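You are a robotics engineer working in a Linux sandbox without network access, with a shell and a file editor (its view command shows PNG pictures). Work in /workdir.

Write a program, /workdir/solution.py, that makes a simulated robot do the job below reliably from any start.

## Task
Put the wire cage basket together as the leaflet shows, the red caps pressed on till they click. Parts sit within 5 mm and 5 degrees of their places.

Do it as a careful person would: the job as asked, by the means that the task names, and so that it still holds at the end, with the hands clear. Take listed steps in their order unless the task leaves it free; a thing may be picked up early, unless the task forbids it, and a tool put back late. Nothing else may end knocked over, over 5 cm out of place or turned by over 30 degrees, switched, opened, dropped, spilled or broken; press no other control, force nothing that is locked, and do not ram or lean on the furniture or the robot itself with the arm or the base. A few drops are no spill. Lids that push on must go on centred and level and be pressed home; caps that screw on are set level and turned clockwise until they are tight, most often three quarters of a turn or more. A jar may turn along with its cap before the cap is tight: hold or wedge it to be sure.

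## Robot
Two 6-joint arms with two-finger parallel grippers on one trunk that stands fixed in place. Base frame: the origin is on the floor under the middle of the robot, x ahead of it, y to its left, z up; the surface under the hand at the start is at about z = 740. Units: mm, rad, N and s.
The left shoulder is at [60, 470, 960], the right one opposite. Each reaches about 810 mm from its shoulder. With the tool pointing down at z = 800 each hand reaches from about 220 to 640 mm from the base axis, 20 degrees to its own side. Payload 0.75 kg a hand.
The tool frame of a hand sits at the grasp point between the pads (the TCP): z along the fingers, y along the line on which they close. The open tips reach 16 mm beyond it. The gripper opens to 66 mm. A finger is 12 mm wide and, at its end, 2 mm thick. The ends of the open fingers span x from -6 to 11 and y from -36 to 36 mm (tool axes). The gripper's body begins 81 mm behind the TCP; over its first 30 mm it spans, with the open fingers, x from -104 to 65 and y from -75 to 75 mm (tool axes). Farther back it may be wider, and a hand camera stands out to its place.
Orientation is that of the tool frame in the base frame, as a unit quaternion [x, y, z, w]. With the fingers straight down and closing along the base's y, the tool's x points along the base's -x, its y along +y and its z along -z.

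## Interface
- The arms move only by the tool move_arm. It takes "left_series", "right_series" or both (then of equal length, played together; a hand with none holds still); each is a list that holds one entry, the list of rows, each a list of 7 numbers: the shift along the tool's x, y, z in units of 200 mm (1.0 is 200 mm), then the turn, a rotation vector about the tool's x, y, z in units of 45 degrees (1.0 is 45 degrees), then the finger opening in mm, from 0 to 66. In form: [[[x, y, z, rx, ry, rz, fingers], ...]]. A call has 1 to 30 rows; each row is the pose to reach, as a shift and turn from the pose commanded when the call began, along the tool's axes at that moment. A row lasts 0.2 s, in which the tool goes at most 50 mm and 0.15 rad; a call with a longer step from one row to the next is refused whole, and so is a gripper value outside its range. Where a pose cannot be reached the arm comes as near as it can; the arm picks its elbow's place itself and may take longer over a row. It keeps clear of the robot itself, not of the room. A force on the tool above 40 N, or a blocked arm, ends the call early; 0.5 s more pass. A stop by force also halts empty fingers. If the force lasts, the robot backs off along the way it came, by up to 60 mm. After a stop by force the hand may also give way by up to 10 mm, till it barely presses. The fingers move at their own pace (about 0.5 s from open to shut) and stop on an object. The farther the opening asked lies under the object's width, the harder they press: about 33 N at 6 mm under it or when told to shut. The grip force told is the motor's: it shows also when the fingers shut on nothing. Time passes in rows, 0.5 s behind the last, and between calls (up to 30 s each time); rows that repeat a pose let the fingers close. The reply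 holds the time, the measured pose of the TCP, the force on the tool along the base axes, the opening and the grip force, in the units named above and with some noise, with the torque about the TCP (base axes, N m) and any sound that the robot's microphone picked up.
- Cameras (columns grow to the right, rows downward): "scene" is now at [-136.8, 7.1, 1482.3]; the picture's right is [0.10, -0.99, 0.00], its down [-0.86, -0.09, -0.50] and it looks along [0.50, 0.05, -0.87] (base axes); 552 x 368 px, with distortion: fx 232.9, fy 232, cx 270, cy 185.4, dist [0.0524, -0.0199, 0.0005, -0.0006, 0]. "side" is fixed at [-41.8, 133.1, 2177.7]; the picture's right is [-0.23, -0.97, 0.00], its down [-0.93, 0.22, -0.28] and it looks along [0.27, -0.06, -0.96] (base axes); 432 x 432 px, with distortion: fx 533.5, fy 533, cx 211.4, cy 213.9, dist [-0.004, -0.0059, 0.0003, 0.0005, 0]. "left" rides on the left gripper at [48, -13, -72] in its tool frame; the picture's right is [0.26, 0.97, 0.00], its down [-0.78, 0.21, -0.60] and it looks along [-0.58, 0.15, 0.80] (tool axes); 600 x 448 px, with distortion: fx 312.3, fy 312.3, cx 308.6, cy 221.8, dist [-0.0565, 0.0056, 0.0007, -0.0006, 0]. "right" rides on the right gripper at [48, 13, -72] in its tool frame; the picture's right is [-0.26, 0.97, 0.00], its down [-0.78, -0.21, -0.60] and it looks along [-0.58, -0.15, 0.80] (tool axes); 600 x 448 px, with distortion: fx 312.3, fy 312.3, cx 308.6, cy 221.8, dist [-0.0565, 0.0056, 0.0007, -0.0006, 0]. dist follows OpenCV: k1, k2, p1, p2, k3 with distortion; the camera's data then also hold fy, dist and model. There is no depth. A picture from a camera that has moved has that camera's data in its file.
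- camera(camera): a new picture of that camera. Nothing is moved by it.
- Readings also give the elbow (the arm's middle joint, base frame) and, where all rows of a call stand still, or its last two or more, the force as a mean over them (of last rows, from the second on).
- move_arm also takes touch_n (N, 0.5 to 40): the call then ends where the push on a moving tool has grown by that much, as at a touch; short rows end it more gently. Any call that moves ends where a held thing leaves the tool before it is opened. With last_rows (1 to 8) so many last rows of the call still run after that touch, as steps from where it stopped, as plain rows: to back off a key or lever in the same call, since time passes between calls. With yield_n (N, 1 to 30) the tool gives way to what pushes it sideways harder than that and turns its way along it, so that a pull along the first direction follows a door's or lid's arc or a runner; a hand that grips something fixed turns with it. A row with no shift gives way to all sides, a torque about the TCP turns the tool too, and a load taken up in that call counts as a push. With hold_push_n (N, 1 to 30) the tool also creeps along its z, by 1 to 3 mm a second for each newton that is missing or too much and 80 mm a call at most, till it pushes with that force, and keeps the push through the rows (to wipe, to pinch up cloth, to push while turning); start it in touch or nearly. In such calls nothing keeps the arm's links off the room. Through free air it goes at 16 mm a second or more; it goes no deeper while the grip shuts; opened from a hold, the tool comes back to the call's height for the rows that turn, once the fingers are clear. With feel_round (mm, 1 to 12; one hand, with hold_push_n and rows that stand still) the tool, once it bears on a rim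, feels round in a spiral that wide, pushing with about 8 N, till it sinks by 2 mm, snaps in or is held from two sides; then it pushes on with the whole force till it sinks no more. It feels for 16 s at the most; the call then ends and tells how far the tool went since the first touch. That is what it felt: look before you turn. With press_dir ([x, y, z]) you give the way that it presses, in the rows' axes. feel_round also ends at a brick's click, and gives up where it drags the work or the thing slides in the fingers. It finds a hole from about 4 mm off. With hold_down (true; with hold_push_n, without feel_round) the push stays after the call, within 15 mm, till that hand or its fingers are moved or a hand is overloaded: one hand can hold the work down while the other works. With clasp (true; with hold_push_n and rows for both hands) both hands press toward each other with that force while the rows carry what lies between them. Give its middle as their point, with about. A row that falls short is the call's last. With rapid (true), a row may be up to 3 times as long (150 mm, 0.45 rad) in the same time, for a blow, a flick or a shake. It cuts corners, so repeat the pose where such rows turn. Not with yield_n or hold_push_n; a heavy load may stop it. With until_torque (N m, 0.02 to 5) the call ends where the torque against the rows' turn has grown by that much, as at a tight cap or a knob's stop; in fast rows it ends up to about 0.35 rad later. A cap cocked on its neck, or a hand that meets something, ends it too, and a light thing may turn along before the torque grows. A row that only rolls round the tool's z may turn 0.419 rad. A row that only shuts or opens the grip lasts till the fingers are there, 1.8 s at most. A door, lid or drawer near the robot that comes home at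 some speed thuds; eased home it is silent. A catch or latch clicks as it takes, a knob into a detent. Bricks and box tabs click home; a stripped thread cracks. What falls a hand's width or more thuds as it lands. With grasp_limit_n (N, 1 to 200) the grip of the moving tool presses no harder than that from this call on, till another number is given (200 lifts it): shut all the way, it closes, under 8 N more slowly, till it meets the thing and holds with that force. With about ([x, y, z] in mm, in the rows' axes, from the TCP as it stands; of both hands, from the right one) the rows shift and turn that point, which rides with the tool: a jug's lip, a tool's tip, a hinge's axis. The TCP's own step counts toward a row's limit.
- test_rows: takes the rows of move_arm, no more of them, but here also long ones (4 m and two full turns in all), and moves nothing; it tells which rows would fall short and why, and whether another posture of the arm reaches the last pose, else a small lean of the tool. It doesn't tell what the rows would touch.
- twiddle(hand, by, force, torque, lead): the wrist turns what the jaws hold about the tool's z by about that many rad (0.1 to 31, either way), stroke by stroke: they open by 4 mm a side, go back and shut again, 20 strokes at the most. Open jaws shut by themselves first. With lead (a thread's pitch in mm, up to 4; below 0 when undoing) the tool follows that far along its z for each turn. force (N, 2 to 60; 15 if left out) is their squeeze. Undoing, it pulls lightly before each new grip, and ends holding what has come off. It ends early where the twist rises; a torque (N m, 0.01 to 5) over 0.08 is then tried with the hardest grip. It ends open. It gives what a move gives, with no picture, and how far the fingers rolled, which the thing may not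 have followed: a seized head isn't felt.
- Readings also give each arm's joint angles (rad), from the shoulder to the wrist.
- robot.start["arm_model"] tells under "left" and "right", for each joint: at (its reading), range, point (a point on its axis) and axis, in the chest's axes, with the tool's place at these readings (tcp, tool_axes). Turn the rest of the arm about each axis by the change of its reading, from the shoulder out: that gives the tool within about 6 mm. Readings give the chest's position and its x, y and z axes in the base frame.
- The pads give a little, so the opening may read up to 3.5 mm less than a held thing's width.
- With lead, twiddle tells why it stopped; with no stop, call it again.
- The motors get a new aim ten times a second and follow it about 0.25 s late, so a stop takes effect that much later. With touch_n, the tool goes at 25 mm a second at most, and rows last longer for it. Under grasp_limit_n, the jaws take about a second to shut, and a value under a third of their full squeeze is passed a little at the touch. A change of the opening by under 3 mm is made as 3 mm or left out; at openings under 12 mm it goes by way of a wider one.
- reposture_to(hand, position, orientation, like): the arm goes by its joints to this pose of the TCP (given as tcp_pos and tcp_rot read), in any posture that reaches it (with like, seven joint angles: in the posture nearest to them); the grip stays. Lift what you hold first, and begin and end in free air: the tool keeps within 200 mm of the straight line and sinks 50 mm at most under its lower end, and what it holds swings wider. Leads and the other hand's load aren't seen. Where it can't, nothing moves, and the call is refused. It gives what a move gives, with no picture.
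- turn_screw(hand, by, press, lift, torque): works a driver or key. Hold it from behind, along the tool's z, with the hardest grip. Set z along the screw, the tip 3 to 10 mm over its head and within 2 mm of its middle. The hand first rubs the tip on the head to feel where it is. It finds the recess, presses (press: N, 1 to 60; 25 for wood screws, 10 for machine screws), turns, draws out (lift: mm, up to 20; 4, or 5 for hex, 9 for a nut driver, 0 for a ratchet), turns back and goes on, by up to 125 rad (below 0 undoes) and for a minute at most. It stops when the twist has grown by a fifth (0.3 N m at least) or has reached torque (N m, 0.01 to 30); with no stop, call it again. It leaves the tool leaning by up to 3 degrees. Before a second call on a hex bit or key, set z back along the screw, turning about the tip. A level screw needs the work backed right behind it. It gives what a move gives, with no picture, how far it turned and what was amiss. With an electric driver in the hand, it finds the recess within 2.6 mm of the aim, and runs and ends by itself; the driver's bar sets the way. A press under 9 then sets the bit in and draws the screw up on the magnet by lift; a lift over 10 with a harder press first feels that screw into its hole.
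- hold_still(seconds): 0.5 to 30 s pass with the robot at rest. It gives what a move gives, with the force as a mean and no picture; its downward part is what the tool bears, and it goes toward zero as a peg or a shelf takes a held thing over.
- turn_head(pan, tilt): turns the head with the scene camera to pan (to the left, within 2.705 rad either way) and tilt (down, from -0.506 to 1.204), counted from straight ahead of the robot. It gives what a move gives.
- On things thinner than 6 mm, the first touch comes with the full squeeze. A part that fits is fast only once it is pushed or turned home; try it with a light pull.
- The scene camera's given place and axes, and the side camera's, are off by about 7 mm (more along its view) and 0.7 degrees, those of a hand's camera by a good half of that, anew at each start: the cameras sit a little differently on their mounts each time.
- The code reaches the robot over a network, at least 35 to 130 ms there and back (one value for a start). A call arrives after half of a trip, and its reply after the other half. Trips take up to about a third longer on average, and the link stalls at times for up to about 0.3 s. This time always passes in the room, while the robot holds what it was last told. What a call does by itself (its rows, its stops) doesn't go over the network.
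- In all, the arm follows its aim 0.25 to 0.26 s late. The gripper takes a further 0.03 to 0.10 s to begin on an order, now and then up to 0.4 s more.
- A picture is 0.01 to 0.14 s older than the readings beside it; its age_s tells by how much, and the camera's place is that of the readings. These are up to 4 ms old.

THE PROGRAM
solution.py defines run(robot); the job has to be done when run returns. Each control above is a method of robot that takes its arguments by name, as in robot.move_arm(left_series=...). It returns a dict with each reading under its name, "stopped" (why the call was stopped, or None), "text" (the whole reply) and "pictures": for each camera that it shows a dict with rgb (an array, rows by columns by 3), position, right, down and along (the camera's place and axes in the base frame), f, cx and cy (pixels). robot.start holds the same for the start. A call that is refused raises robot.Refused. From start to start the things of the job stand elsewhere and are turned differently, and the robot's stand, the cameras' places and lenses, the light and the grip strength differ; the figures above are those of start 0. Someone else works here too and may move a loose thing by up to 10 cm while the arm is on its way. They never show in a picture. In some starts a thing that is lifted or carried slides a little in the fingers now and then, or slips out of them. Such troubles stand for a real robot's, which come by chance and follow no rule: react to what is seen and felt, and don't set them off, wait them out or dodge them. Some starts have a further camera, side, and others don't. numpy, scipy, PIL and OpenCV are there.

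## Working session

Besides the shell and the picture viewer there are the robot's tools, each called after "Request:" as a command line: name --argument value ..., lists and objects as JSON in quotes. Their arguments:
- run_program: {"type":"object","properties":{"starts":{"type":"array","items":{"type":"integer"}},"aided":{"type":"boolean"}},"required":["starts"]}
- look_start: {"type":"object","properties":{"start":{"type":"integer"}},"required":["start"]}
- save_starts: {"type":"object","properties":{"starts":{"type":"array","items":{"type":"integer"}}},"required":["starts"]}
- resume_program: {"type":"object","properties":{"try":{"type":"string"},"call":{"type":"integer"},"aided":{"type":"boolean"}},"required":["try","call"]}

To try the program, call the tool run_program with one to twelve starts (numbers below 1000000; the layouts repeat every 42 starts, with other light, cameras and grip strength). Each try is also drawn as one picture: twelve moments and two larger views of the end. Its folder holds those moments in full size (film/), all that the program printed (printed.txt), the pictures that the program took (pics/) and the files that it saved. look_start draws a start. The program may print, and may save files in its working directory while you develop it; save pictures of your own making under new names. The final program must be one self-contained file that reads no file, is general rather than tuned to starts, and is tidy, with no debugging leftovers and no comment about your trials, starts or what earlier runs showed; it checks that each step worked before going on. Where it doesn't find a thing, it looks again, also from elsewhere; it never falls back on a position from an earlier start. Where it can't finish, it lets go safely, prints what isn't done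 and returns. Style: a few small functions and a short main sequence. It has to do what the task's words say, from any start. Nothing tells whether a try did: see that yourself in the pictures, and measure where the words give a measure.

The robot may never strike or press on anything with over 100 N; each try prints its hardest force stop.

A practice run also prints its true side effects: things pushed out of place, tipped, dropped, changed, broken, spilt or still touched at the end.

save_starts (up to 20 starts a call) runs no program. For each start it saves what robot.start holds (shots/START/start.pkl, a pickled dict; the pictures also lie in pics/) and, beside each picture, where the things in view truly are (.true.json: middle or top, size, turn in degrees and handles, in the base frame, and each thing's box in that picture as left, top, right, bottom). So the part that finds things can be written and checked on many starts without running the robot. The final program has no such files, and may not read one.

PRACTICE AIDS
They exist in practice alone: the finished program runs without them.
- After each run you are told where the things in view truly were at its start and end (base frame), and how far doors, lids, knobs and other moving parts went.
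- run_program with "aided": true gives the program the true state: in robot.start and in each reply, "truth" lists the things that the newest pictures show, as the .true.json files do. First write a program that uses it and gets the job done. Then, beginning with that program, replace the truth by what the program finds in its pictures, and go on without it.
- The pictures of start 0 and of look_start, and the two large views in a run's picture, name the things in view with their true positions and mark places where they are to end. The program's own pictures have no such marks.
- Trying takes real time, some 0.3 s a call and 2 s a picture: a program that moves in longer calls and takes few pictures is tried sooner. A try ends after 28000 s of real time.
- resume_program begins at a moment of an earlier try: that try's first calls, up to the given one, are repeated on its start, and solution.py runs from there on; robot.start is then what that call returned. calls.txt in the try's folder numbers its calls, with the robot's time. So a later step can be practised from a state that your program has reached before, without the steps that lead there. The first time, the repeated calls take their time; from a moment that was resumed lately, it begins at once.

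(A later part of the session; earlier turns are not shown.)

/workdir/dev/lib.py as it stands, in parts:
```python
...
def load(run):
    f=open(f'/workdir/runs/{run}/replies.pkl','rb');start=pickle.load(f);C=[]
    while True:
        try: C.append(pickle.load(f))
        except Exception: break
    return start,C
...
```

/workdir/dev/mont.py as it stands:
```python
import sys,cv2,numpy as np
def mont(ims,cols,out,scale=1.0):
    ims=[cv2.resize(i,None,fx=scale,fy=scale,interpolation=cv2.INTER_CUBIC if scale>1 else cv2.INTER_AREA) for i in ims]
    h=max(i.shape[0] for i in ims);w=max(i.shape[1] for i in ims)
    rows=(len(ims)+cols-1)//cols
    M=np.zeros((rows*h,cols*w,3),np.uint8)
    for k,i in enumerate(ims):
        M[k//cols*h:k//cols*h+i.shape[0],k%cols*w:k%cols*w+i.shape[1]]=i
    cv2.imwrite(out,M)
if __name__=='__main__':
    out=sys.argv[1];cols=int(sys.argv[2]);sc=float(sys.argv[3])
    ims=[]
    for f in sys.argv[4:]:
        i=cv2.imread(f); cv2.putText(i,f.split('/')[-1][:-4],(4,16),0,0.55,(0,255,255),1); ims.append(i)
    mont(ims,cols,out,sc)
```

```bash
cd /workdir/dev; cat src/00_head.py src/10_kin.py src/50_arm.py
```

```text
"""Puts the wire cage basket together: posts, divider, short panels, long panels, caps."""
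import collections
import functools
import itertools

import cv2
import numpy as np
from scipy.ndimage import maximum_filter, maximum_filter1d
from scipy.sparse.csgraph import dijkstra
from scipy.spatial import ConvexHull
from scipy.spatial.transform import Rotation

TABLE = 740.0
DEG = np.pi / 180


# ---------------------------------------------------------------- poses (4 x 4 matrices, mm and rad)

def shift(x=0.0, y=0.0, z=0.0):
    pose = np.eye(4)
    pose[:3, 3] = x, y, z
    return pose


def turn(axis, angle):
    i, j = {'x': (1, 2), 'y': (2, 0), 'z': (0, 1)}[axis]
    pose = np.eye(4) + np.zeros(np.shape(angle) + (1, 1))
    pose[..., i, i] = pose[..., j, j] = np.cos(angle)
    pose[..., j, i], pose[..., i, j] = np.sin(angle), -np.sin(angle)
    return pose


def make_pose(axes, place):
    pose = shift(*place)
    pose[:3, :3] = axes
    return pose


def inverse(pose):
    return make_pose(pose[:3, :3].T, -pose[:3, 3] @ pose[:3, :3])


def from_step(step):
    return make_pose(cv2.Rodrigues(np.array(step[3:], float))[0], step[:3])


def to_step(pose):
    return np.r_[pose[:3, 3], Rotation.from_matrix(pose[:3, :3]).as_rotvec()]


def apply(pose, points):
    return np.asarray(points) @ pose[:3, :3].T + pose[:3, 3]


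def unit(vectors):
    return vectors / (np.linalg.norm(vectors, axis=-1, keepdims=True) + 1e-12)


def twists(pose):
    """The base-frame motions (v, w) that go with shifts along and turns about a pose's own axes."""
    axes = pose[:3, :3]
    return np.block([[axes, np.cross(pose[:3, 3], axes.T).T], [np.zeros((3, 3)), axes]])


# ---------------------------------------------------------------- arm kinematics

UPPER_ARM, FOREARM, HAND = np.hypot(300, 60), 300.0, 199.8
CRANK = np.arctan2(60, 300)
JOINT_AXES = 'zyyzyz'


def joint_frames(shoulder, q):
    """The frames of the six joints, and last the tool's."""
    frames, pose = [], shift(*shoulder)
    for axis, angle, length in zip(JOINT_AXES, q + [0, CRANK, -CRANK, 0, 0, 0], (0, UPPER_ARM, FOREARM, 0, 0, HAND)):
        frames.append(pose @ turn(axis, angle))
        pose = frames[-1] @ shift(z=length)
    return frames + [pose]


def joints_for(tools):
    """The joint angles that reach tool poses from the shoulder, elbow up; out of reach, those of the stretched arm."""
    x, y, z = np.moveaxis(tools[..., :3, 3] - HAND * tools[..., :3, 2], -1, 0)
    bend = np.arccos(np.clip((x * x + y * y + z * z - UPPER_ARM ** 2 - FOREARM ** 2) / (2 * UPPER_ARM * FOREARM), -1, 1))
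    heading = np.arctan2(y, x)
    lean = np.arctan2(np.hypot(x, y), z) - np.arctan2(FOREARM * np.sin(bend), UPPER_ARM + FOREARM * np.cos(bend))
    rest = np.moveaxis(turn('y', -lean - bend) @ turn('z', -heading) @ tools, (-2, -1), (0, 1))
    return np.stack([heading, lean - CRANK, bend + CRANK, np.arctan2(rest[1, 2], rest[0, 2]),
                     np.arccos(np.clip(rest[2, 2], -1, 1)), np.arctan2(rest[2, 1], -rest[2, 0])], -1)


def joint_twists(frames, point):
    """How a point that rides with the tool shifts, and how the tool turns, per radian of each joint."""
    axes = np.array([frame[:3, 'xyz'.index(axis)] for frame, axis in zip(frames, JOINT_AXES)])
    return np.c_[np.cross(axes, point - np.array(frames)[:6, :3, 3]), axes].T


def miss(pose, goal, point):
    """The shift of a point that rides with a pose, and the turn, that bring the pose to a goal."""
    motion = goal @ inverse(pose)
    return np.r_[apply(motion, point) - point, to_step(motion)[3:]]



# ---------------------------------------------------------------- the arms

OPEN = 66.0
PLAY = 0.08 * DEG
PARKED = np.array([0, -0.4, 1.6, 0, 0.5, 0])
JOINT_LIMITS = np.array([(-1.7, 1.7), (-1.2, 1.21), (0.3, 2.85), (-2.8, 2.8), (0.2, 2.15), (-3.0, 3.0)]).T
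SAG = np.array([0, 4.4, 2.9, 9, 4.4, 0]) * 1e-5           # a joint rests so far beyond its command, per mm of the hand's lever,
FRICTION = np.array([2.2, 5.5, 6.5, 2, 2.1, 1.5]) * 1e-3  # and so far short of it in the way it last went,
DRAG = np.array([0, 0.44, 0, 0, 0, 0])                    # plus this share of its sag
STIFFNESS = np.array([190, 255, 190, 64, 51, 13]) * 1e3             # N mm a radian
LINK_BULK = [(1, (-85, 35, -45, 45, 0, UPPER_ARM + 25)), (2, (-28, 28, -40, 40, -20, FOREARM))]
LINK_POINTS = [(link, box_points(box, 45)) for link, box in LINK_BULK]
ARM_SCREENS = [(link, Shape().box(*box, tone=None)) for link, box in LINK_BULK + [(6, box) for box in HAND_BULK]]


class Trouble(Exception):
    """A step did not go as planned."""


class Arm:
    """One arm: where it truly is, given its readings, and how to bring it somewhere."""

    def __init__(self, room, side):
        start = room.robot.start
        self.room, self.side, self.belief = room, side, room.belief
        self.shoulder = np.add(start['arm_model'][side]['point'][1], np.round(start['chest position']))
        self.base = Frame(self.belief, None, shift(*self.shoulder), doubt_of(4, 0.22))
        self.offsets = self.belief.add(np.array([0.7, 0.7, 0.7, 1.6, 1.6, 3]) * DEG)
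        self.play = self.belief.add(np.full(6, PLAY))
        self.q, self.bias, self.opening, self.span, self.load = PARKED, 0.0, OPEN, 0.0, None
        self.take(start)
        self.aim, self.in_step = self.command_for(self.q), False
        self.lens = View(start['pictures'][side])
        self.camera = Frame(self.belief, self, inverse(self.told(self.q)) @ self.lens.told, doubt_of((3.5, 3.5, 6), 0.4))
        self.pads = Frame(self.belief, self, PAD, doubt_of(0, 0))

    def told(self, q):
        return joint_frames(self.shoulder, q)[-1]

    def take(self, reply):
        mirror = np.array([-1, 1, 1, -1, 1, -1]) if self.side == 'left' else 1
        q = (np.delete(reply[self.side + '_joint angles'], 2) + 0.0008) * mirror
        self.read(q, make_pose(Rotation.from_quat(reply[self.side + '_tcp_rot']).as_matrix(), reply[self.side + '_tcp_pos']))
        self.width = reply[self.side + '_grip_width']

    def read(self, q, tool, spread=0.0006):
        """Refines coarse joint angles by the reading of the tool's pose."""
        frames, scale = joint_frames(self.shoulder, q), spread / doubt_of(0.15, 0.05)
        rate = joint_twists(frames, tool[:3, 3]) * scale[:, None]
        q = q + np.linalg.solve(np.eye(6) + rate.T @ rate, rate.T @ (miss(frames[-1], tool, tool[:3, 3]) * scale))
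        keep = np.exp(-abs(q - self.q) / 0.15)
        self.belief.fade(self.play, keep, PLAY * np.sqrt(1 - keep ** 2))
        self.q = q

    @property
    def errors(self):
        return self.belief.mean[self.offsets] + self.belief.mean[self.play]

    def frames(self, q):
        """The true frames of the joints and the tool at given readings."""
        return self.base.pose @ np.array(joint_frames((0, 0, 0), q + self.errors))

    def joints_to(self, pose):
        """The readings at which the tool truly has a pose."""
        return joints_for(inverse(self.base.pose) @ pose) - self.errors

    @property
    def pose(self):
        return self.frames(self.q)[-1]

    @property
    def grasp(self):
        """The tool's pose in the frame of its load."""
        return inverse(self.load.pose) @ self.pose

    @property
    def lean(self):
        """By how many degrees the tool may lean from where it should be."""
        return 2.5 if self.load and self.load.kind is CAP else 0.7

    @property
    def holds(self):
        """Whether the fingers are as far apart as the thing that they last closed on is wide."""
        return max(self.span - 5, 1) < self.width < self.span + 3

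    def locate(self):
        frames, motion = self.frames(self.q), self.base.locate()[1]
        motion[:, self.offsets] = motion[:, self.play] = joint_twists(frames, 0)
        return frames[-1], motion

    def points(self, q, riding):
        """Points on the arm's links, and some that ride with the tool, at given readings."""
        frames = self.frames(q)
        return np.concatenate([apply(frames[link], points) for link, points in LINK_POINTS + [(6, riding)]])

    def bulk(self, q=None):
        frames = self.frames(self.q if q is None else q)
        return [(frames[link], boxes) for link, boxes in LINK_BULK + [(6, hand_bulk(self.width))]]

    def screens(self, own_camera):
        frames = self.frames(self.q)
        body = [] if own_camera else [(shape, frames[link], 3) for link, shape in ARM_SCREENS]
        return body + [(finger_shape(round(self.width)), frames[6], 1 if own_camera else 2.5)]

    def command_for(self, q, way=0.0):
        """The command under which the joints come to rest at given readings, each having gone some way (-1 to 1)."""
        frames = joint_frames(self.shoulder, q)
        sag = -SAG * joint_twists(frames, apply(frames[-1], (0, 0, -70 if self.load else -150)))[2]
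        return q - sag - self.bias + (FRICTION + DRAG * abs(sag)) * way

    def reposture(self, q):
        """Goes to joint angles outright; after that the commanded pose, which rows count from, is known."""
        tool = self.told(q)
        self.room.take(self.room.robot.reposture_to(
            hand=self.side, position=tool[:3, 3].tolist(), like=np.insert(q, 2, 0).tolist(),
            orientation=Rotation.from_matrix(tool[:3, :3]).as_quat().tolist()))
        self.aim, self.in_step = q, True

    def get_in_step(self):
        """After a stop, makes the commanded pose known again."""
        if not self.in_step:
            self.reposture(self.aim)

    def send(self, aims, opening=None):
        """Commands a series of joint angles, one a row."""
        self.opening = float(self.opening if opening is None else opening)
        for first in range(0, len(aims), 30):
            start, chunk = inverse(self.told(self.aim)), aims[first:first + 30]
            rows = [(to_step(start @ self.told(q)) / doubt_of(200, 45)).tolist() + [self.opening] for q in chunk]
            reply = self.room.take(self.room.robot.move_arm(**{self.side + '_series': [rows]}))
            self.aim = chunk[-1]
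            if reply['stopped'] or 'out of reach' in reply['text']:
                self.aim, self.in_step = self.command_for(self.q), False
                raise Trouble(f"the {self.side} arm was stopped: {reply['stopped'] or 'out of reach'}")
        return reply

    def rows_along(self, corners, pace):
        """Joint angles, row by row, from the present command through some corners; slow at both ends."""
        if np.any(corners < JOINT_LIMITS[0] - 0.05) or np.any(corners > JOINT_LIMITS[1] + 0.02):
            raise Trouble(f'out of the {self.side} arm\'s reach')
        fine = np.concatenate([np.linspace(a, b, 12) for a, b in zip([self.aim, *corners], corners)])
        tools = [self.told(q) for q in fine]
        steps = [np.linalg.norm(to_step(inverse(a) @ b).reshape(2, 3), axis=1) / (42, 0.125) for a, b in zip(tools, tools[1:])]
        time = np.r_[0, np.cumsum(np.maximum(np.max(steps, axis=1), abs(np.diff(fine, axis=0)).max(1) / 0.25))] / pace
        speed = np.r_[0.5, np.ones(max(0, int(np.ceil(time[-1] - 1.4)))), 0.6, 0.3] if time[-1] > 0.5 else np.ones(1)
        return list(np.array([np.interp(np.cumsum(speed) / speed.sum() * time[-1], time, angle) for angle in fine.T]).T)

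    def follow(self, corners, opening=None, pace=1.0, rest=1):
        """Goes through some joint angles, allowing for sag and friction."""
        self.bias, ways = 0.0, np.tanh(np.diff([self.q, *corners], axis=0) / 0.008)
        rows = self.rows_along([self.command_for(self.q, 0.7 * ways[0]), *map(self.command_for, corners, ways)], pace)
        return self.send(rows + rows[-1:] * rest, opening)

    def glide(self, pose, opening=None, pace=0.4):
        """Goes straight to a true pose."""
        here = self.pose
        step = to_step(inverse(here) @ pose)
        shares = np.linspace(0, 1, int(np.linalg.norm(step[:3]) / 20) + 2)[1:]
        return self.follow([self.joints_to(here @ from_step(share * step)) for share in shares], opening, pace)

    def nudge(self, pose, point):
        """One short step to a true pose, most exact at a point. The stickiest joints stay still where they can."""
        frames, slack = self.frames(self.q), doubt_of((0.2, 0.2, 1.2), (self.lean, self.lean, 0.2))
        rate, wanted = joint_twists(frames, point) / slack[:, None], miss(frames[-1], pose, point) / slack
        step = self.joints_to(pose) - self.q
        for moving in ([1, 1, 0, 1, 1, 1], [1, 0, 0, 1, 1, 1]):
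            fewer = np.linalg.lstsq(rate * moving, wanted, rcond=1e-4)[0] * moving
            if np.linalg.norm(rate @ fewer - wanted) < 1:
                step = fewer
        goal, way = self.q + step, np.tanh(step / 0.001)
        rows = self.rows_along([self.command_for(self.q, 0.7 * way), self.command_for(goal, way)], 0.3)
        self.send(rows + rows[-1:])
        self.bias = np.clip(self.bias + 0.5 * (self.q - goal) * (step != 0), -0.02, 0.02)

    def press(self, q, force, point, sway=0.0):
        """Bears down at a point, from given joint angles; with sway, the point is led round a spiral that wide."""
        rate = joint_twists(self.frames(q), point)
        give = -rate[2] * force / STIFFNESS
        aim = self.command_for(q, np.tanh(give / 0.002)) + give
        rows = self.rows_along([aim], 0.2)
        if sway:
            angles = np.linspace(0, 6 * np.pi, 22)[1:]
            spiral = sway * np.sqrt(angles / angles[-1]) * [np.cos(angles), np.sin(angles)]
            rows += list(aim + (np.linalg.pinv(rate[:2] * [1, 0, 0, 1, 1, 0]) @ spiral).T)
        return self.send(rows + [aim] * 2)

    def grip(self, opening):
        return self.send([self.aim] * 2, opening)
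```

```bash
cd /workdir/dev; cat src/75_survey.py src/68_route.py src/60_room.py
```

```text
# ---------------------------------------------------------------- getting to know the room

def lookouts(room):
    """Readies one camera after another to look over the table: the head's, then the hands' from several places."""
    yield None
    yield None
    for arm in room.arms[::-1]:
        for x, y in ((620, 300), (380, 330), (330, 60), (560, 60)):
            target = np.array([x, y * np.sign(arm.shoulder[1]), TABLE])
            for q in itertools.islice(gazes(arm, target, (450, 520), room.obstacles()), 1):
                travel(room, arm, q, OPEN)
                yield arm
        park(room, arm)


def set_found(thing, camera, pose):
    """Stands a thing where a camera saw it on the table; it shares that camera's error."""
    eye, motion = camera.locate()
    ray, motion = pose[:3, 3] - eye[:3, 3], twists(shift(*-pose[:3, 3])) @ motion
    motion[:3] -= np.outer(ray / ray[2], motion[2])
    motion[3:5] = 0
    doubt = doubt_of((3, 3, 0.2), 0.05) if thing.kind is CAP else doubt_of((8, 8, 0.2), (0.05, 0.05, 3))
    thing.put(None, pose, doubt, twists(shift(*pose[:3, 3])) @ motion)


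def find(room, kind, skip=0):
    """Looks for a kind of thing till it is found, passing over the first few lookouts if asked to."""
    for viewer in itertools.islice(lookouts(room), skip, None):
        view, camera = room.picture(viewer)
        score, pose = search(view, camera.pose, kind, room.screens(viewer, room.things, 3))
        note('find', kind.name, float(score))  # DEV
        if score > 0.25:
            thing = room.add(kind, None, pose, doubt_of(0, 0))
            set_found(thing, camera, pose)
            return thing
    raise Trouble(f'no {kind.name} is to be seen')


def find_again(room):
    """Follows the deck, the rack or the stand, should someone have moved one of them."""
    view, head = room.picture()
    for thing in (*room.all(DECK), *room.all(RACK), *room.all(STAND)):
        others = [other for other in room.things if not other.rides_on(thing)]
        score, pose = search(view, head.pose, thing.kind, room.screens(None, others, 3))
        if score > 0.25 and np.linalg.norm(pose[:2, 3] - thing.pose[:2, 3]) > 18:
            x, y, *_, yaw = to_step(inverse(thing.pose) @ pose)
            motion = shift(x, y) @ turn('z', (yaw + np.pi / 4) % (np.pi / 2) - np.pi / 4)
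            room.choose((view, head), thing, [(np.eye(4), doubt_of(0, 0)), (motion, doubt_of((8, 8, 0), (0, 0, 4)))])
    room.study(view, head, [*filter(None, (room.lost, *(arm.load for arm in room.arms)))])


def survey(room):
    """Parks the arms, finds the things, and learns each arm's errors from a few looks at them. Gives the deck."""
    room.things = []
    for arm in room.arms:
        arm.glide(shift(z=max(5, TABLE + 300 - arm.pose[2, 3])) @ arm.pose)
        arm.reposture(PARKED)
        gauge_camera(room, arm)
    room.take(room.robot.turn_head(pan=0.0, tilt=0.85))
    deck, rack, stand, _ = (find(room, kind) for kind in (DECK, RACK, STAND, LEAFLET))
    for kind, y in RACK_SLOTS:
        room.add(kind, rack, shift(0, y, 12), doubt_of((0.8, 0.5, 0.2), (0.9, 0.1, 0.2)))
    unsure = [stand] + [room.add(POST, stand, shift(36 * sx, 40 * sy, 8), doubt_of(0.2, 0.2)) for sx, sy in CORNERS]
    view, head = room.picture()
    room.study(view, head, unsure)
    room.wall = room.all(LEAFLET)[0].pose[0, 3] + 190
    for holder in (stand, rack):
        arm = min(room.arms, key=lambda arm: abs(arm.shoulder[1] - holder.pose[1, 3]))
        for thing in (deck, deck, holder, holder):
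            errors = np.eye(len(room.belief.mean))[[*arm.offsets, thing.slots[5]]]
            turn_to(room, arm, apply(thing.pose, (0, 0, 50)), errors, distances=(340, 450))
            picture = room.picture(arm)
            if thing in unsure:   # the stand is nearly square: try it both ways round
                room.choose(picture, stand, [(turn('z', angle), doubt_of(0, 0)) for angle in (0, np.pi / 2)], 0)
                unsure = []
            room.study(*picture, unsure)
        park(room, arm)
    room.front = front_edge(view, head.pose)
    return deck


# ---------------------------------------------------------------- routes

SWEEP = np.array([600, 600, 500, 240, 280, 140])   # about how far each joint moves the hand, mm a radian
RISE = np.array([0, -1, 0.3, 0, 0.4, 0])


def ways_out(arm, q):
    """Postures above and behind a given one."""
    tool = arm.frames(q)[-1]
    poses = [shift(z=up) @ tool @ shift(z=-back) for up, back in ((30, 0), (80, 0), (160, 0), (0, 50), (50, 50), (120, 110))]
    return [*arm.joints_to(np.array(poses)), *(q + np.outer((0.15, 0.35, 0.6), RISE))]


def righted(arm, q):
    """A posture like a given one, but with the load upright."""
    tool = arm.frames(q)[-1]
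    up = (tool @ inverse(arm.grasp))[:3, :3] @ arm.load.kind.up_at(arm.grasp)
    swing = Rotation.from_rotvec(unit(np.cross(up, (0, 0, 1))) * np.arccos(up[2].clip(-1, 1))).as_matrix()
    return arm.joints_to(make_pose(swing @ tool[:3, :3], tool[:3, 3]))


def route_gauge(room, arm, opening):
    """A function that tells how clear a posture is: for the arm and its load, and for a load that slides or falls."""
    riding, load = hand_points(opening), arm.load
    obstacles = room.obstacles([load], room.other(arm).bulk())
    if not load:
        return lambda q: [obstacles.clearance(arm.points(q, riding)), 99]
    held, up = inverse(arm.grasp), load.kind.up_at(arm.grasp)
    riding = np.r_[riding, apply(held, load.kind.points)]
    pits = [(np.eye(4), (-900, room.front + 10, -900, 900, 0, 2000))]
    pits += [(deck.pose, (-115, 115, -75, 75, 0, 900)) for deck in room.all(DECK) if load.kind is CAP]
    hazards, droop = room.obstacles([load], pits), min(60, 1.2 * np.hypot(*(arm.grasp @ PAD)[:2, 3]))

    def gauge(q):
        pose = shift(z=-droop) @ arm.frames(q)[-1] @ held
        upright = 50 - np.arccos(np.clip(pose[2, :3] @ up, -1, 1)) / DEG * (load.kind in PANELS)
        return [obstacles.clearance(arm.points(q, riding)), min(hazards.clearance(apply(pose, load.kind.points)), upright)]

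    return gauge


def plan_route(arm, goal, gauge):
    """The corners of a short and clear way to some joint angles; near its ends it may be tight."""
    ends = np.array([arm.q, goal])
    vias = [via for q in (*ends, ends.mean(0)) for via in ways_out(arm, q)] + [PARKED, PARKED + 0.3 * RISE]
    if arm.load and arm.load.kind in PANELS:
        vias += [righted(arm, q + rise * RISE) for q in np.linspace(*ends, 6)[1:-1] for rise in (0.1, 0.35)]
    stops, clear = np.r_[ends, np.clip(vias, *JOINT_LIMITS)], np.array([gauge(q) for q in ends])
    length = np.linalg.norm((stops[:, None] - stops) * SWEEP, axis=2)
    cost, lacks = length + 30, {}

    def lack_at(q):
        away = np.linalg.norm((ends - q) * SWEEP, axis=1, keepdims=True)
        return (np.minimum(28, np.min(clear + away / 8, axis=0)) - 3 - gauge(q)).clip(0)

    while True:
        following, path = dijkstra(cost, indices=1, return_predecessors=True)[1], [0]
        while path[-1] != 1:
            path.append(following[path[-1]])
        legs = list(zip(path[1:], path))
        if all(leg in lacks for leg in legs):
            break
        for leg in set(legs) - set(lacks):
            lacks[leg] = np.max([lack_at(q) for q in np.linspace(*stops[list(leg)], int(length[leg] / 20) + 2)], axis=0)
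            cost[leg] += lacks[leg] ** 2 @ (10, 0) + lacks[leg] @ (20, 5)
    worst = np.max([lacks[leg] for leg in legs], axis=0)
    if arm.load and arm.load.kind in PANELS: note('  tilt', int(max(np.arccos(0.9999 * (arm.frames(q)[-1] @ inverse(arm.grasp))[2, :3] @ arm.load.kind.up_at(arm.grasp)) / DEG for leg in legs for q in np.linspace(*stops[list(leg)], 9))))  # DEV
    if worst[0] > 5: note('tight route', arm.side, worst, len(lacks))  # DEV
    if worst[0] > 20:
        raise Trouble(f'no free way for the {arm.side} arm')
    return stops[path[1:]]


def travel(room, arm, goal, opening=None):
    """Goes to some joint angles, over or round whatever is in the way."""
    route = plan_route(arm, goal, route_gauge(room, arm, max(arm.width, opening or 0)))
    arm.follow(route, opening, 0.8 if arm.load else 1.0, rest=2)


def park(room, arm):
    if abs(arm.q - PARKED).max() > 0.15:
        travel(room, arm, PARKED)


# ---------------------------------------------------------------- the room

def is_misfit(seen, share):
    return seen * (0.35 - share) > 5


class Room:
    """The robot, the things, and the belief that ties them together."""

    def __init__(self, robot):
        self.robot, self.belief, self.troubles = robot, Belief(), (Trouble, robot.Refused)
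        self.arms = [Arm(self, 'left'), Arm(self, 'right')]
        self.head = Frame(self.belief, None, np.eye(4), doubt_of((8, 8, 12), 0.9))
        self.things, self.front, self.wall = [], 300.0, 760.0
        self.seated, self.snaps, self.lost = {}, 0, None

    def take(self, reply):
        for arm in self.arms:
            arm.take(reply)
        self.snaps += 'snap' in reply['text'] or 'click' in reply['text']
        return reply

    def add(self, kind, parent, local, doubt):
        self.things.append(Frame(self.belief, parent, local, doubt, kind))
        return self.things[-1]

    def all(self, kind):
        return [thing for thing in self.things if thing.kind is kind]

    def other(self, arm):
        return self.arms[arm is self.arms[0]]

    def screens(self, viewer, things=(), grow=0):
        """What may block a camera's view: the arms, and some things."""
        arms = [screen for arm in self.arms for screen in arm.screens(arm is viewer)]
        return arms + [(thing.kind.far, thing.pose, grow) for thing in things]

    def picture(self, arm=None):
        """A picture from an arm's camera, or else from the head's."""
        name = arm.side if arm else 'scene'
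        view = View(self.robot.camera(camera=name)['pictures'][name])
        if arm:
            arm.read(arm.q, view.told @ inverse(arm.camera.local), 0.002)
        else:
            self.head.local = view.told
        return view, arm.camera if arm else self.head

    def look(self, arm=None, but=()):
        return self.study(*self.picture(arm), but)

    def study(self, view, camera, but=()):
        """Learns from the things that fit a picture. Gives each thing's samples in view and the share that fit."""
        def observe(left_out):
            things = [thing for thing in self.things if thing not in left_out]
            return belief.observe(view, camera, things, self.screens(camera.parent, left_out))

        belief = self.belief
        before = belief.mean.copy(), belief.cov
        fits = observe(but)
        misfits = [thing for thing in fits if is_misfit(*fits[thing])]
        if len(misfits) == len(fits):
            belief.mean, belief.cov = before
        elif misfits or belief.surprise > 35:
            belief.mean, belief.cov = before
            self.relax(6 * (belief.surprise > 35))
            fits |= observe([*but, *misfits])
        self.relax(1)
        return fits

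    def choose(self, picture, frame, guesses, favour=1):
        """Moves a frame by the one of some guesses (a motion and its doubt) that fits a picture best; the first is favoured."""
        belief, riders = self.belief, [thing for thing in self.things if thing.rides_on(frame)]
        before, best = (belief.mean, belief.cov, frame.local), (-np.inf, None)
        for number, (motion, doubt) in enumerate(guesses):
            belief.mean, belief.cov, frame.local = map(np.copy, before)
            frame.move(motion, doubt)
            state = belief.mean.copy(), belief.cov, frame.local
            fits = belief.observe(*picture, self.things, self.screens(picture[1].parent))
            score = sum(seen * (share - 0.25) for seen, share in map(fits.get, riders)) - belief.surprise / 10
            score += (number == 0) * favour * (2 + 0.15 * abs(score))
            best = max(best, (score, state, number), key=lambda entry: entry[0])
        belief.mean, belief.cov, frame.local = best[1]
        if best[2]: note('chose', best[2], 'for', riders[0].kind.name)  # DEV

    def relax(self, scale):
        """Lets a little doubt creep back in, so that no false match is believed for good."""
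        for arm in self.arms:
            self.belief.fade(arm.offsets, 1, scale * 0.015 * DEG)
            arm.camera.loosen(scale * doubt_of(0.02, 0.005))
        for thing in self.things:
            thing.loosen(scale * (doubt_of(0.03, 0.03) if thing.parent else doubt_of((0.1, 0.1, 0), (0, 0, 0.06))))

    def obstacles(self, but=(), more=()):
        """The table, the wall, the robot's stand and the things."""
        fixed = [(0, 2000, -2000, 2000, 0, TABLE), (self.wall, 2000, -2000, 2000, 0, 2000), (-900, 185, -900, 900, 0, 835)]
        things = [(thing.pose, thing.kind.bulk) for thing in self.things if thing not in but]
        return Boxes([(np.eye(4), fixed), *things, *more])


def gauge_camera(room, arm):
    """Learns where a hand's camera sits from the outlines of its fingers."""
    for opening in (24, OPEN):
        arm.grip(opening)
        arm.pads.put(arm, np.eye(4), doubt_of(0.15, 0.05))
        arm.pads.kind = Kind('fingers', finger_shape(arm.width, True), HAND_BULK)
        room.belief.observe(*room.picture(arm), [arm.pads], [])
    arm.pads.kind = None
```

```bash
cd /workdir/dev; python3 s2.py 021 2>&1 | grep -E "^start(11|38|102) " | cut -c1-2500; python3 - <<'E'
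import pickle
R=pickle.load(open('../runs/021_start101/replies.pkl','rb'))
print(type(R),len(R))
r=R[0]; print(type(r), [type(x) for x in r] if isinstance(r,(list,tuple)) else list(r))
E
cat lib.py | head -40; cat hooks.py
```

```text
start102  pH. p. p. p. d(208c10di)[208 divider has slid in the fingers][216 hunt [29.8 29.1] [11, 37, 40]][216 FOUND divider [-0. -0.  1.] est-true [ 4.  -4.7 -0.9] yaw 178.0 tilt 2][221 hunt [29.5 28.9] [11, 39, 39, 28, 29]][221 FOUND divider [-0. -0.  1.] est-true [ 2.7 -6.7  0.6] yaw 178.0 tilt 3]. s. sH. l. l(389c1pa). c. cR c~511. c. c. DONE END 594 1209s cpu265
start11  pH. p. p. p. d[196 left arm was stopped: stopped in row 4 (left hand): the held thing left the tool][197 DROP divider [324.9 253.4 779.8] est-true [ -2.5 -12.6  27.3] yaw -87.0 tilt 1]<198 ['stops so far: 1, the hardest at 42 N']><199 ['stops so far: 1, the hardest at 42 N']><200 ['stops so far: 1, the hardest at 42 N']><203 ['stops so far: 1, the hardest at 42 N']><205 ['stops so far: 1, the hardest at 42 N']><207 ['stops so far: 1, the hardest at 42 N']><208 ['stops so far: 1, the hardest at 42 N']><210 ['stops so far: 1, the hardest at 42 N']>[210 hunt [37.6 37. ] [41, 43, 27, 39]][210 FOUND divider [0. 0. 1.] est-true [-1.7  3.7  0.6] yaw -87.0 tilt 1]<211 ['stops so far: 1, the hardest at 42 N']><213 ['stops so far: 1, the hardest at 42 N']><215 ['stops so far: 1, the hardest at 42 N']><216 ['stops so far: 1, the hardest at 42 N']><218 ['stops so far: 1, the hardest at 42 N']>[218 hunt [29.2 28.1] [38, 44, 12, 32, 28, 32, 17]][218 FOUND divider [0. 0. 1.] est-true [-4.7  1.9 -1.3] yaw -87.0 tilt 1] d<219 ['stops so far: 1, the hardest at 42 N']><221 ['stops so far: 1, the hardest at 42 N']><223 ['stops so far: 1, the hardest at 42 N']><224 ['stops so far: 1, the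 hardest at 42 N']><225 ['stops so far: 1, the hardest at 42 N']><226 ['stops so far: 1, the hardest at 42 N']><227 ['stops so far: 1, the hardest at 42 N']><228 ['stops so far: 1, the hardest at 42 N']><229 ['stops so far: 1, the hardest at 42 N']><230 ['stops so far: 1, the hardest at 42 N']><231 ['stops so far: 1, the hardest at 42 N']><232 ['stops so far: 1, the hardest at 42 N']><233 ['stops so far: 1, the hardest at 42 N']><234 ['stops so far: 1, the hardest at 42 N']><237 ['stops so far: 1, the hardest at 42 N']><238 ['stops so far: 1, the hardest at 42 N']><239 ['stops so far: 1, the hardest at 42 N']>(240c6di)<242 ['stops so far: 1, the hardest at 42 N']><243 ['stops so far: 1, the hardest at 42 N']><244 ['stops so far: 1, the hardest at 42 N']><245 ['stops so far: 1, the hardest at 42 N']><246 ['stops so far: 1, the hardest at 42 N']><247 ['stops so far: 1, the hardest at 42 N']><249 ['stops so far: 1, the hardest at 42 N']><250 ['stops so far: 1, the hardest at 42 N']><251 ['stops so far: 1, the hardest at 42 N']><252 ['stops so far: 1, the hardest at 42 N']><253 ['stops so far: 1, the hardest at 42 N']><254 ['stops so far: 1, the hardest at 42 N']><256 ['stops so far: 1, the hardest at 42 N']><257 ['stops so far: 1, the hardest at 42 N']><258 ['stops so far: 1, the hardest 
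start38  p. pH[83 right arm was stopped: stopped in row 17 (right hand): the held thing left the t][84 DROP post [418.9 -66.5 885.6] est-true [  5.1   4.8 113.1] yaw -57.0 tilt 1][97 hunt [20.  18.6] [6, 23, 28, 22]][97 FOUND post [0. 0. 1.] est-true [ 4.6 -8.1  1.2] yaw -57.0 tilt 0][105 hunt [20.1 19.4] [7, 21, 18, 16, 31, 25, 21]][105 FOUND post [ 0. -0.  1.] est-true [ 2.1 -3.3  1.9] yaw -57.0 tilt 0] p. p(168c2po)(171c5po)~177(185c1po)[186 post did not go in]. p. d. sH. s. l. l. c~526. c. c~604. c. DONE END 650 1320s cpu281
<class 'dict'> 25
import glob,pickle,sys,time,os
sys.path.insert(0,'/workdir/dev')
for f in sorted(glob.glob('/workdir/dev/src/*.py')): exec(compile(open(f).read(),f,'exec'))
from mont import mont
np.set_printoptions(suppress=True,linewidth=200,precision=1)
def note(*a): print(*a)
def load(run):
    f=open(f'/workdir/runs/{run}/replies.pkl','rb');start=pickle.load(f);C=[]
    while True:
        try: C.append(pickle.load(f))
        except Exception: break
    return start,C
def pic(p): return {**p,'rgb':cv2.imdecode(p['rgb'],1)} if p['rgb'].ndim<3 else p
def rectify(view,pose,xr,yr,res=0.25,plane='xy',off=0):
    X,Y=np.meshgrid(np.arange(*xr,res),np.arange(yr[1],yr[0],-res))
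    P=np.stack({'xy':[X,Y,X*0+off],'xz':[X,X*0+off,Y],'yz':[X*0+off,X,Y]}[plane],-1)
    px=view.project(apply(pose,P))
    return view.colours(px)[:,:,::-1]*view.shows(px)[...,None]
def grid(im,xr,yr,res,st=20):
    im=np.ascontiguousarray(im.clip(0,255).astype('u1'))
    for x in range(int(np.ceil(xr[0]/st)*st),xr[1],st):
        cv2.putText(im,str(x),(int((x-xr[0])/res),10),0,.35,(0,255,255))
        for y in range(int(np.ceil(yr[0]/st)*st),yr[1],st):
            cv2.circle(im,(int((x-xr[0])/res),int((yr[1]-y)/res)),1,(0,255,255),-1);cv2.putText(im,str(y),(0,int((yr[1]-y)/res)),0,.35,(0,255,255))
    return im
def overlay(view,samples,fit=None,sc=1,gamma=0.7):
    im=(255*(view.image[:,:,::-1]/255).clip(0,1)**gamma).astype('u1')
    im=cv2.resize(im,None,fx=sc,fy=sc,interpolation=cv2.INTER_CUBIC)
    for k,(p,n) in enumerate(zip(samples['pixel'],samples['normal'])):
        t=n[::-1]*[-1,1]*1.2
        c=(255,255,0) if fit is None else (0,255,0) if fit[k]>0.3 else (0,0,255)
        cv2.line(im,tuple((((p-t+.5)*sc-.5)*16).astype(int)),tuple((((p+t+.5)*sc-.5)*16).astype(int)),c,1,cv2.LINE_AA,4)
    return im
def tool(l,c): return make_pose(Rotation.from_quat(l[c+'_tcp_rot']).as_matrix(),l[c+'_tcp_pos'])

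def undump(f):
    class U(pickle.Unpickler):
        def persistent_load(s,k): return globals()[k]
    return U(open(f,'rb')).load()
def dump(*a): pass
import pickle,time,traceback
np.set_printoptions(suppress=True,linewidth=200,precision=1)
_S={'t':0,'n':0,'log':None,'truth':[],'pic':0}
def note(*a):
    print(f"[{_S['n']} {_S['t']:.0f}s]",*[f'{x:.2f}' if isinstance(x,float) else x for x in a],file=_S['log'],flush=True)
class _Tap:
    def __init__(s,r): s.r=r;s.start=r.start;s.Refused=r.Refused;s.f=open('replies.pkl','wb');pickle.dump(r.start,s.f)
    def __getattr__(s,name):
        def call(**kw):
            try: r=getattr(s.r,name)(**kw)
            except s.Refused as e:
                note('REFUSED',name,e);pickle.dump((name,kw,str(e)),s.f);raise
            _S['n']+=1;_S['t']=r.get('time',_S['t'])
            if 'truth' in r: _S['truth']=r['truth']['things'] if isinstance(r['truth'],dict) else r['truth']
            d=dict(r);d['pictures']={c:{**p,'rgb':cv2.imencode('.png',p['rgb'],[cv2.IMWRITE_PNG_COMPRESSION,1])[1]} for c,p in r.get('pictures',{}).items()}
            pickle.dump((name,kw,d),s.f);s.f.flush()
            extra=[l for l in r['text'].split('\n') if l.split(':')[0] not in s.start and 'joints allow' not in l and 'mean force' not in l and l!='taken']
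            if extra: note('!!',name,extra)
            return r
        return call
def true_of(thing):
    c=apply(thing.pose,thing.kind.middle);key=thing.kind.name.split()[0]
    key={'post':'corner post' if thing.kind is POST else 'stand','panel':'rack'}.get(key,key)
    T=[t for t in _S['truth'] if key in t['name']]
    if not T: return ''
    t=min(T,key=lambda t:np.linalg.norm(t['centre']-c));return f"est-true {c-t['centre']} yaw {t['yaw']} tilt {t['tilt']}"
_run=run
def run(robot):
    _S['log']=open('log.txt','w');t0=time.time();c0=time.process_time()
    try: _run(_Tap(robot))
    except Exception:
        note(traceback.format_exc());print(traceback.format_exc()[-100:])
    note('END wall',time.time()-t0,'cpu',time.process_time()-c0)
def describe(g):
    p=(g@PAD)[:3,3];return f"at {p[0]:.0f},{p[2]:.0f} lean {np.arccos(-g[2,2].clip(-1,1))/DEG:.0f} roll {np.arcsin(g[2,1])/DEG:.0f} tilt {-np.arcsin(g[2,0])/DEG:.0f}"
def _overlay(view,samples,fit,name):
    im=np.ascontiguousarray((255*(view.image[:,:,::-1]/255).clip(0,1)**0.7).astype('u1'))
    for k,(p,n) in enumerate(zip(samples['pixel'],samples['normal'])):
        t=n[::-1]*[-1,1]*0.6
        cv2.line(im,tuple(((p-t)*16).astype(int)),tuple(((p+t)*16).astype(int)),(0,255,0) if fit[k]>0.3 else (0,0,255),1,cv2.LINE_AA,4)
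    cv2.imwrite(name,im)
_observe=Belief.observe
def _obs(s,view,camera,things,screens):
    before=[t.pose for t in things];s.last=None
    r=_observe(s,view,camera,things,screens)
    if _S.get('quiet'): return r
    who=camera.parent.side if camera.parent else 'head'
    note('  look',who,f'm{s.last[3]:.0f}' if s.last else '',' '.join(f"{t.kind.name.split()[-1][:2] if 'panel' not in t.kind.name[1:] else t.kind.name[:2]}{k}:{r[t][0]:.0f}/{r[t][1]*100:.0f}"+(f'(d{d:.0f})' if (d:=np.linalg.norm(t.pose[:3,3]-before[k][:3,3]))>2.5 else '') for k,t in enumerate(things) if r[t][0]>=12))
    if s.last and _S.get('draw',1): _overlay(view,s.last[0],s.last[2],f"o{_S['n']:04}.jpg")
    return r
Belief.observe=_obs
_choose=Room.choose
def _ch(*a,**k):
    _S['quiet']=1
    try: return _choose(*a,**k)
    finally: _S['quiet']=0
Room.choose=_ch

def dump(name,obj):
    names={id(v):k for k,v in globals().items() if isinstance(v,Kind) or isinstance(v,type) and k[0]!='_' and k not in('Rotation','ConvexHull')}
    class P(pickle.Pickler):
        def persistent_id(s,o):
            if isinstance(o,_Tap) or isinstance(o,type) and o.__name__=='Refused': return 'TABLE'
            return names.get(id(o))
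    P(open(f"{name}{_S['n']:04}.pkl",'wb')).dump((obj,_S['truth']))Traceback (most recent call last):
  File "<stdin>", line 4, in <module>
KeyError: 0
```

```bash
cd /workdir/dev; export OMP_NUM_THREADS=1 OPENBLAS_NUM_THREADS=1; sed -i "s/and 'mean force' not in l and l!='taken'/and 'mean force' not in l and 'stops so far' not in l and l!='taken'/" hooks.py; python3 - <<'E'
from lib import *
np.set_printoptions(precision=3)
s,C=load('021_start101')
for k in s:
    if 'tcp' in k or 'joint' in k: print(k,s[k])
print()
import pickle
Q=[]
for n in range(40):
    s=pickle.load(open(f'/workdir/shots/{n}/start.pkl','rb'))
    for side in ('left','right'):
        Q.append(np.r_[s[side+'_joint angles'],s[side+'_tcp_pos']])
Q=np.array(Q);print(Q.min(0));print(Q.max(0))
print(np.sort(Q[:,3])[:8])
E
grep -v "stops so far" ../runs/021_start11/log.txt | awk -F'[][ ]' '$2>=185 && $2<=330' | cut -c1-210
```

```text
left_tcp_pos [307.7, 320.2, 1064.0]
left_tcp_rot [0.001, 1.0, 0.003, -0.004]
left_joint angles [0.545, -0.223, 0.0, 1.799, 0.0, 1.576, 0.543]
right_tcp_pos [352.0, 8.5, 959.8]
right_tcp_rot [-0.002, 1.0, -0.008, -0.005]
right_joint angles [1.023, 0.885, 0.0, 0.501, 0.002, 1.777, 1.018]

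[  -0.895   -0.099    0.       0.871   -0.002    1.257   -0.894  260.9   -752.1    953.3  ]
[   1.107    0.682    0.       1.833    0.003    1.756    1.103  444.5    353.4   1089.7  ]
[0.871 0.871 0.983 0.997 1.04  1.052 1.066 1.096]
[186 375s] plan divider 1.87 left at 0,82 lean 40 roll 0 tilt 40 False
[188 381s]   look left m5 ra1:26/85 di4:83/68 sh5:96/59 sh6:22/86
[190 383s]   look left m2 ra1:18/95 di4:107/67 sh5:104/57 sh6:14/67
[193 388s] gripped 5.50 est-true [-5.5  0.9  0. ] yaw -87.0 tilt 1
[196 393s] !! move_arm ['stopped in row 4 (left hand): the held thing left the tool; the commanded pose is now the measured one']
[196 393s] TROUBLE the left arm was stopped: stopped in row 4 (left hand): the held thing left the tool; the commanded pose is now the measured one
[197 394s] DROP divider [324.9 253.4 779.8] est-true [ -2.5 -12.6  27.3] yaw -87.0 tilt 1
[201 404s]   look head m2 de0:82/86 ra1:35/89 st2:23/91 le3:67/91 sh4:16/88 sh5:18/79 lo6:17/66 lo7:14/75 po8:17/68 po9:15/68 po10:17/45 po11:15/50
[204 411s]   look left m8 de0:73/83 ra1:52/51 le3:31/66 sh4:71/78 sh5:17/49 lo6:14/71 lo7:115/86 po8:49/69 po9:24/48 po10:17/83
[206 415s]   look left m10 de0:125/56 ra1:53/58 le3:24/84 sh4:29/64 sh5:77/74 lo6:139/77 lo7:137/83 po8:60/75 po9:20/54 po10:28/76
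[209 426s]   look right m4 de0:29/86 ra1:93/83 le3:33/81 sh4:27/63 sh5:53/71 lo6:107/85 lo7:129/83 po8:86/74 po9:140/76
[210 431s] hunt [37.6 37. ] [41, 43, 27, 39]
[210 431s] FOUND divider [0. 0. 1.] est-true [-1.7  3.7  0.6] yaw -87.0 tilt 1
[212 438s]   look left m6 de0:86/69 ra1:97/82 le3:39/81 sh4:68/79 sh5:125/79 lo6:164/81 lo7:144/77 po9:170/76
[214 442s]   look left m7 de0:123/69 ra1:99/71 st2:16/84 le3:55/83 sh4:121/81 sh5:68/85 lo6:68/89 lo7:47/91 po8:95/71 po9:87/74 po10:38/61 po11:34/51
[217 452s]   look right m5 de0:138/82 ra1:99/80 le3:25/92 sh4:93/86 sh5:77/84 lo6:89/86 lo7:73/82 po8:69/89
[218 459s] hunt [29.2 28.1] [38, 44, 12, 32, 28, 32, 17]
[218 459s] FOUND divider [0. 0. 1.] est-true [-4.7  1.9 -1.3] yaw -87.0 tilt 1
[218 459s] plan divider 2.67 left at 18,84 lean 32 roll 0 tilt 32 False
[220 468s]   look left m5 de0:105/63 ra1:32/52 st2:21/71 di4:86/72 sh5:147/81 sh6:49/82 lo7:17/84 po9:106/73 po11:21/77 po12:43/53
[222 472s]   look left m3 de0:56/43 ra1:33/54 di4:74/57 sh5:130/75 sh6:47/76 lo7:18/95 po9:97/78 po11:29/78
[230 493s] gripped 6.00 est-true [-3.5  1.8  0.2] yaw -87.0 tilt 1
[235 502s]   look left m10 de0:50/26 ra1:14/14 di4:54/59 sh5:99/41 po9:33/41 po10:16/65
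[236 502s]   look head m7 de0:81/86 ra1:32/73 st2:23/91 le3:67/91 sh5:15/67 lo6:12/67 lo7:13/71 po8:17/61 po9:15/68 po10:17/42 po11:15/50
[236 502s]   tilt 24
[240 522s] chose 6 for divider
[240 522s]   look right m18 de0:157/96 ra1:27/56 le3:61/85 di4:147/80(d6) lo7:21/51 po9:67/65 po10:65/56 po11:148/81 po12:216/76
[241 522s]   look left m17 de0:51/83 st2:33/96 le3:86/60 di4:70/62 lo8:15/16 po10:161/82 po12:191/81
[248 543s]   look right m11 de0:164/96 ra1:24/60 le3:56/88 di4:152/80 lo7:21/58 po9:67/71 po10:65/52 po11:153/79 po12:225/78
[248 543s] hover [14.1 20.1 77.   6.7 -1.9 -2.7] est-true [-5.9  0.1 -0.2] yaw -4.0 tilt 7
[255 561s]   look right m12 de0:156/96 ra1:28/59 le3:55/87 di4:137/81 lo7:15/66 po9:67/70 po10:65/54 po11:155/76 po12:228/77
[255 561s] hover [14.3 21.2 68.   6.6 -1.9 -2.9] est-true [-6.2 -0.4 -0.2] yaw -4.0 tilt 7
[262 580s]   look right m5 de0:149/97 ra1:24/65 le3:55/88 di4:138/80 lo7:15/60 po9:67/71 po10:65/54 po11:154/76 po12:228/77
[262 580s] hover [14.6 21.3 68.2  6.7 -1.9 -2.6] est-true [-6.6 -0.6  0. ] yaw -3.0 tilt 6
[269 597s]   look right m5 de0:155/97 ra1:25/63 le3:55/87 di4:137/79 lo7:13/75 po9:67/71 po10:65/54 po11:154/77 po12:229/77
[269 597s] hover [13.4 20.5 68.1  6.7 -1.9 -2.8] est-true [-6.4 -1.1 -0.1] yaw -4.0 tilt 6
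[270 602s]   lower [13.8 17.9 90.2  6.6 -2.  -2.7] [  26.9 -109.3  113.4  -98.2 -116.8   -2.7]
[271 605s] TROUBLE the divider is pushed aside
[273 610s]   look head m1 de0:70/84 ra1:23/77 st2:23/90 le3:49/93 po8:15/70 po10:17/41 po11:15/51
[273 610s]   tilt 14
[276 618s]   look right m3 de0:167/94 ra1:17/83 le3:76/87 di4:159/82 sh6:14/48 lo7:28/72 lo8:21/79 po9:56/73 po10:61/57 po11:151/90 po12:235/75
[277 618s]   look left m13 de0:18/83 le3:129/72 di4:72/60 lo8:42/90 po10:224/61 po12:124/79
[284 637s]   look right m2 de0:167/94 ra1:16/68 le3:77/85 di4:150/81 sh6:17/52 lo7:23/69 lo8:17/75 po9:54/74 po10:61/60 po11:156/87 po12:238/76
[284 637s] hover [14.9 20.9 77.5  7.  -2.  -2.6] est-true [-6.4 -1.4  0.2] yaw -3.0 tilt 7
[291 656s]   look right m3 de0:162/94 ra1:16/75 le3:77/89 di4:138/81 sh6:17/54 lo7:15/72 lo8:13/83 po9:51/71 po10:61/58 po11:158/88 po12:238/76
[291 656s] hover [12.1 18.5 67.9  6.4 -1.9 -2.5] est-true [-6.7 -1.6 -0.2] yaw -3.0 tilt 6
[298 673s]   look right m2 de0:165/95 ra1:16/74 le3:77/90 di4:139/81 sh6:18/50 lo7:16/79 lo8:12/91 po9:50/72 po10:61/57 po11:159/89 po12:238/76
[298 673s] hover [13.1 20.  68.5  6.6 -2.1 -2.4] est-true [-6.6 -0.9  0.3] yaw -3.0 tilt 7
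[305 691s]   look right m2 de0:166/94 ra1:15/82 le3:77/90 di4:139/80 sh6:17/48 lo7:15/75 po9:50/71 po10:61/58 po11:160/88 po12:238/75
[305 691s] hover [13.  20.1 67.8  6.6 -2.  -2.6] est-true [-6.5 -1.  -0.4] yaw -3.0 tilt 7
[306 696s]   lower [14.3 18.3 90.2  6.3 -1.9 -2.9] [  24.8 -107.6  109.9  -96.  -114.1    2.6]
[307 699s] TROUBLE the divider is pushed aside
[309 703s]   look head m1 de0:68/83 ra1:22/85 st2:23/91 le3:49/94 po8:15/72 po10:17/42 po11:15/52
[309 703s]   tilt 14
[312 712s]   look right m4 de0:144/96 ra1:27/89 le3:53/89 di4:159/82 lo7:23/65 po9:67/70 po10:67/54 po11:147/82 po12:207/72
[313 712s]   look left m7 de0:18/86 le3:127/73 di4:75/63 lo8:42/92 po10:221/61 po12:121/81
[320 731s]   look right m36 de0:144/98 ra1:24/81 le3:52/85 di4:148/77(d4) lo7:19/69 po9:67/55 po10:66/52 po11:149/82 po12:217/76
[320 731s]   look right m17 de0:143/98 ra1:25/83 le3:53/85 di4:147/78(d4) lo7:19/71 po9:67/56 po10:61/53 po11:149/82 po12:217/76
[320 731s] hover [16.  19.5 73.4  6.3 -2.6 -3. ] est-true [-6.4 -1.2  0.2] yaw -4.0 tilt 7
[327 749s]   look right m5 de0:142/97 ra1:26/88 le3:50/84 di4:139/78 lo7:16/75 po9:67/62 po10:61/61 po11:149/82 po12:220/76
[327 749s] hover [13.9 21.2 68.1  6.7 -2.2 -2.9] est-true [-6.7 -1.5 -0.1] yaw -4.0 tilt 7
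```

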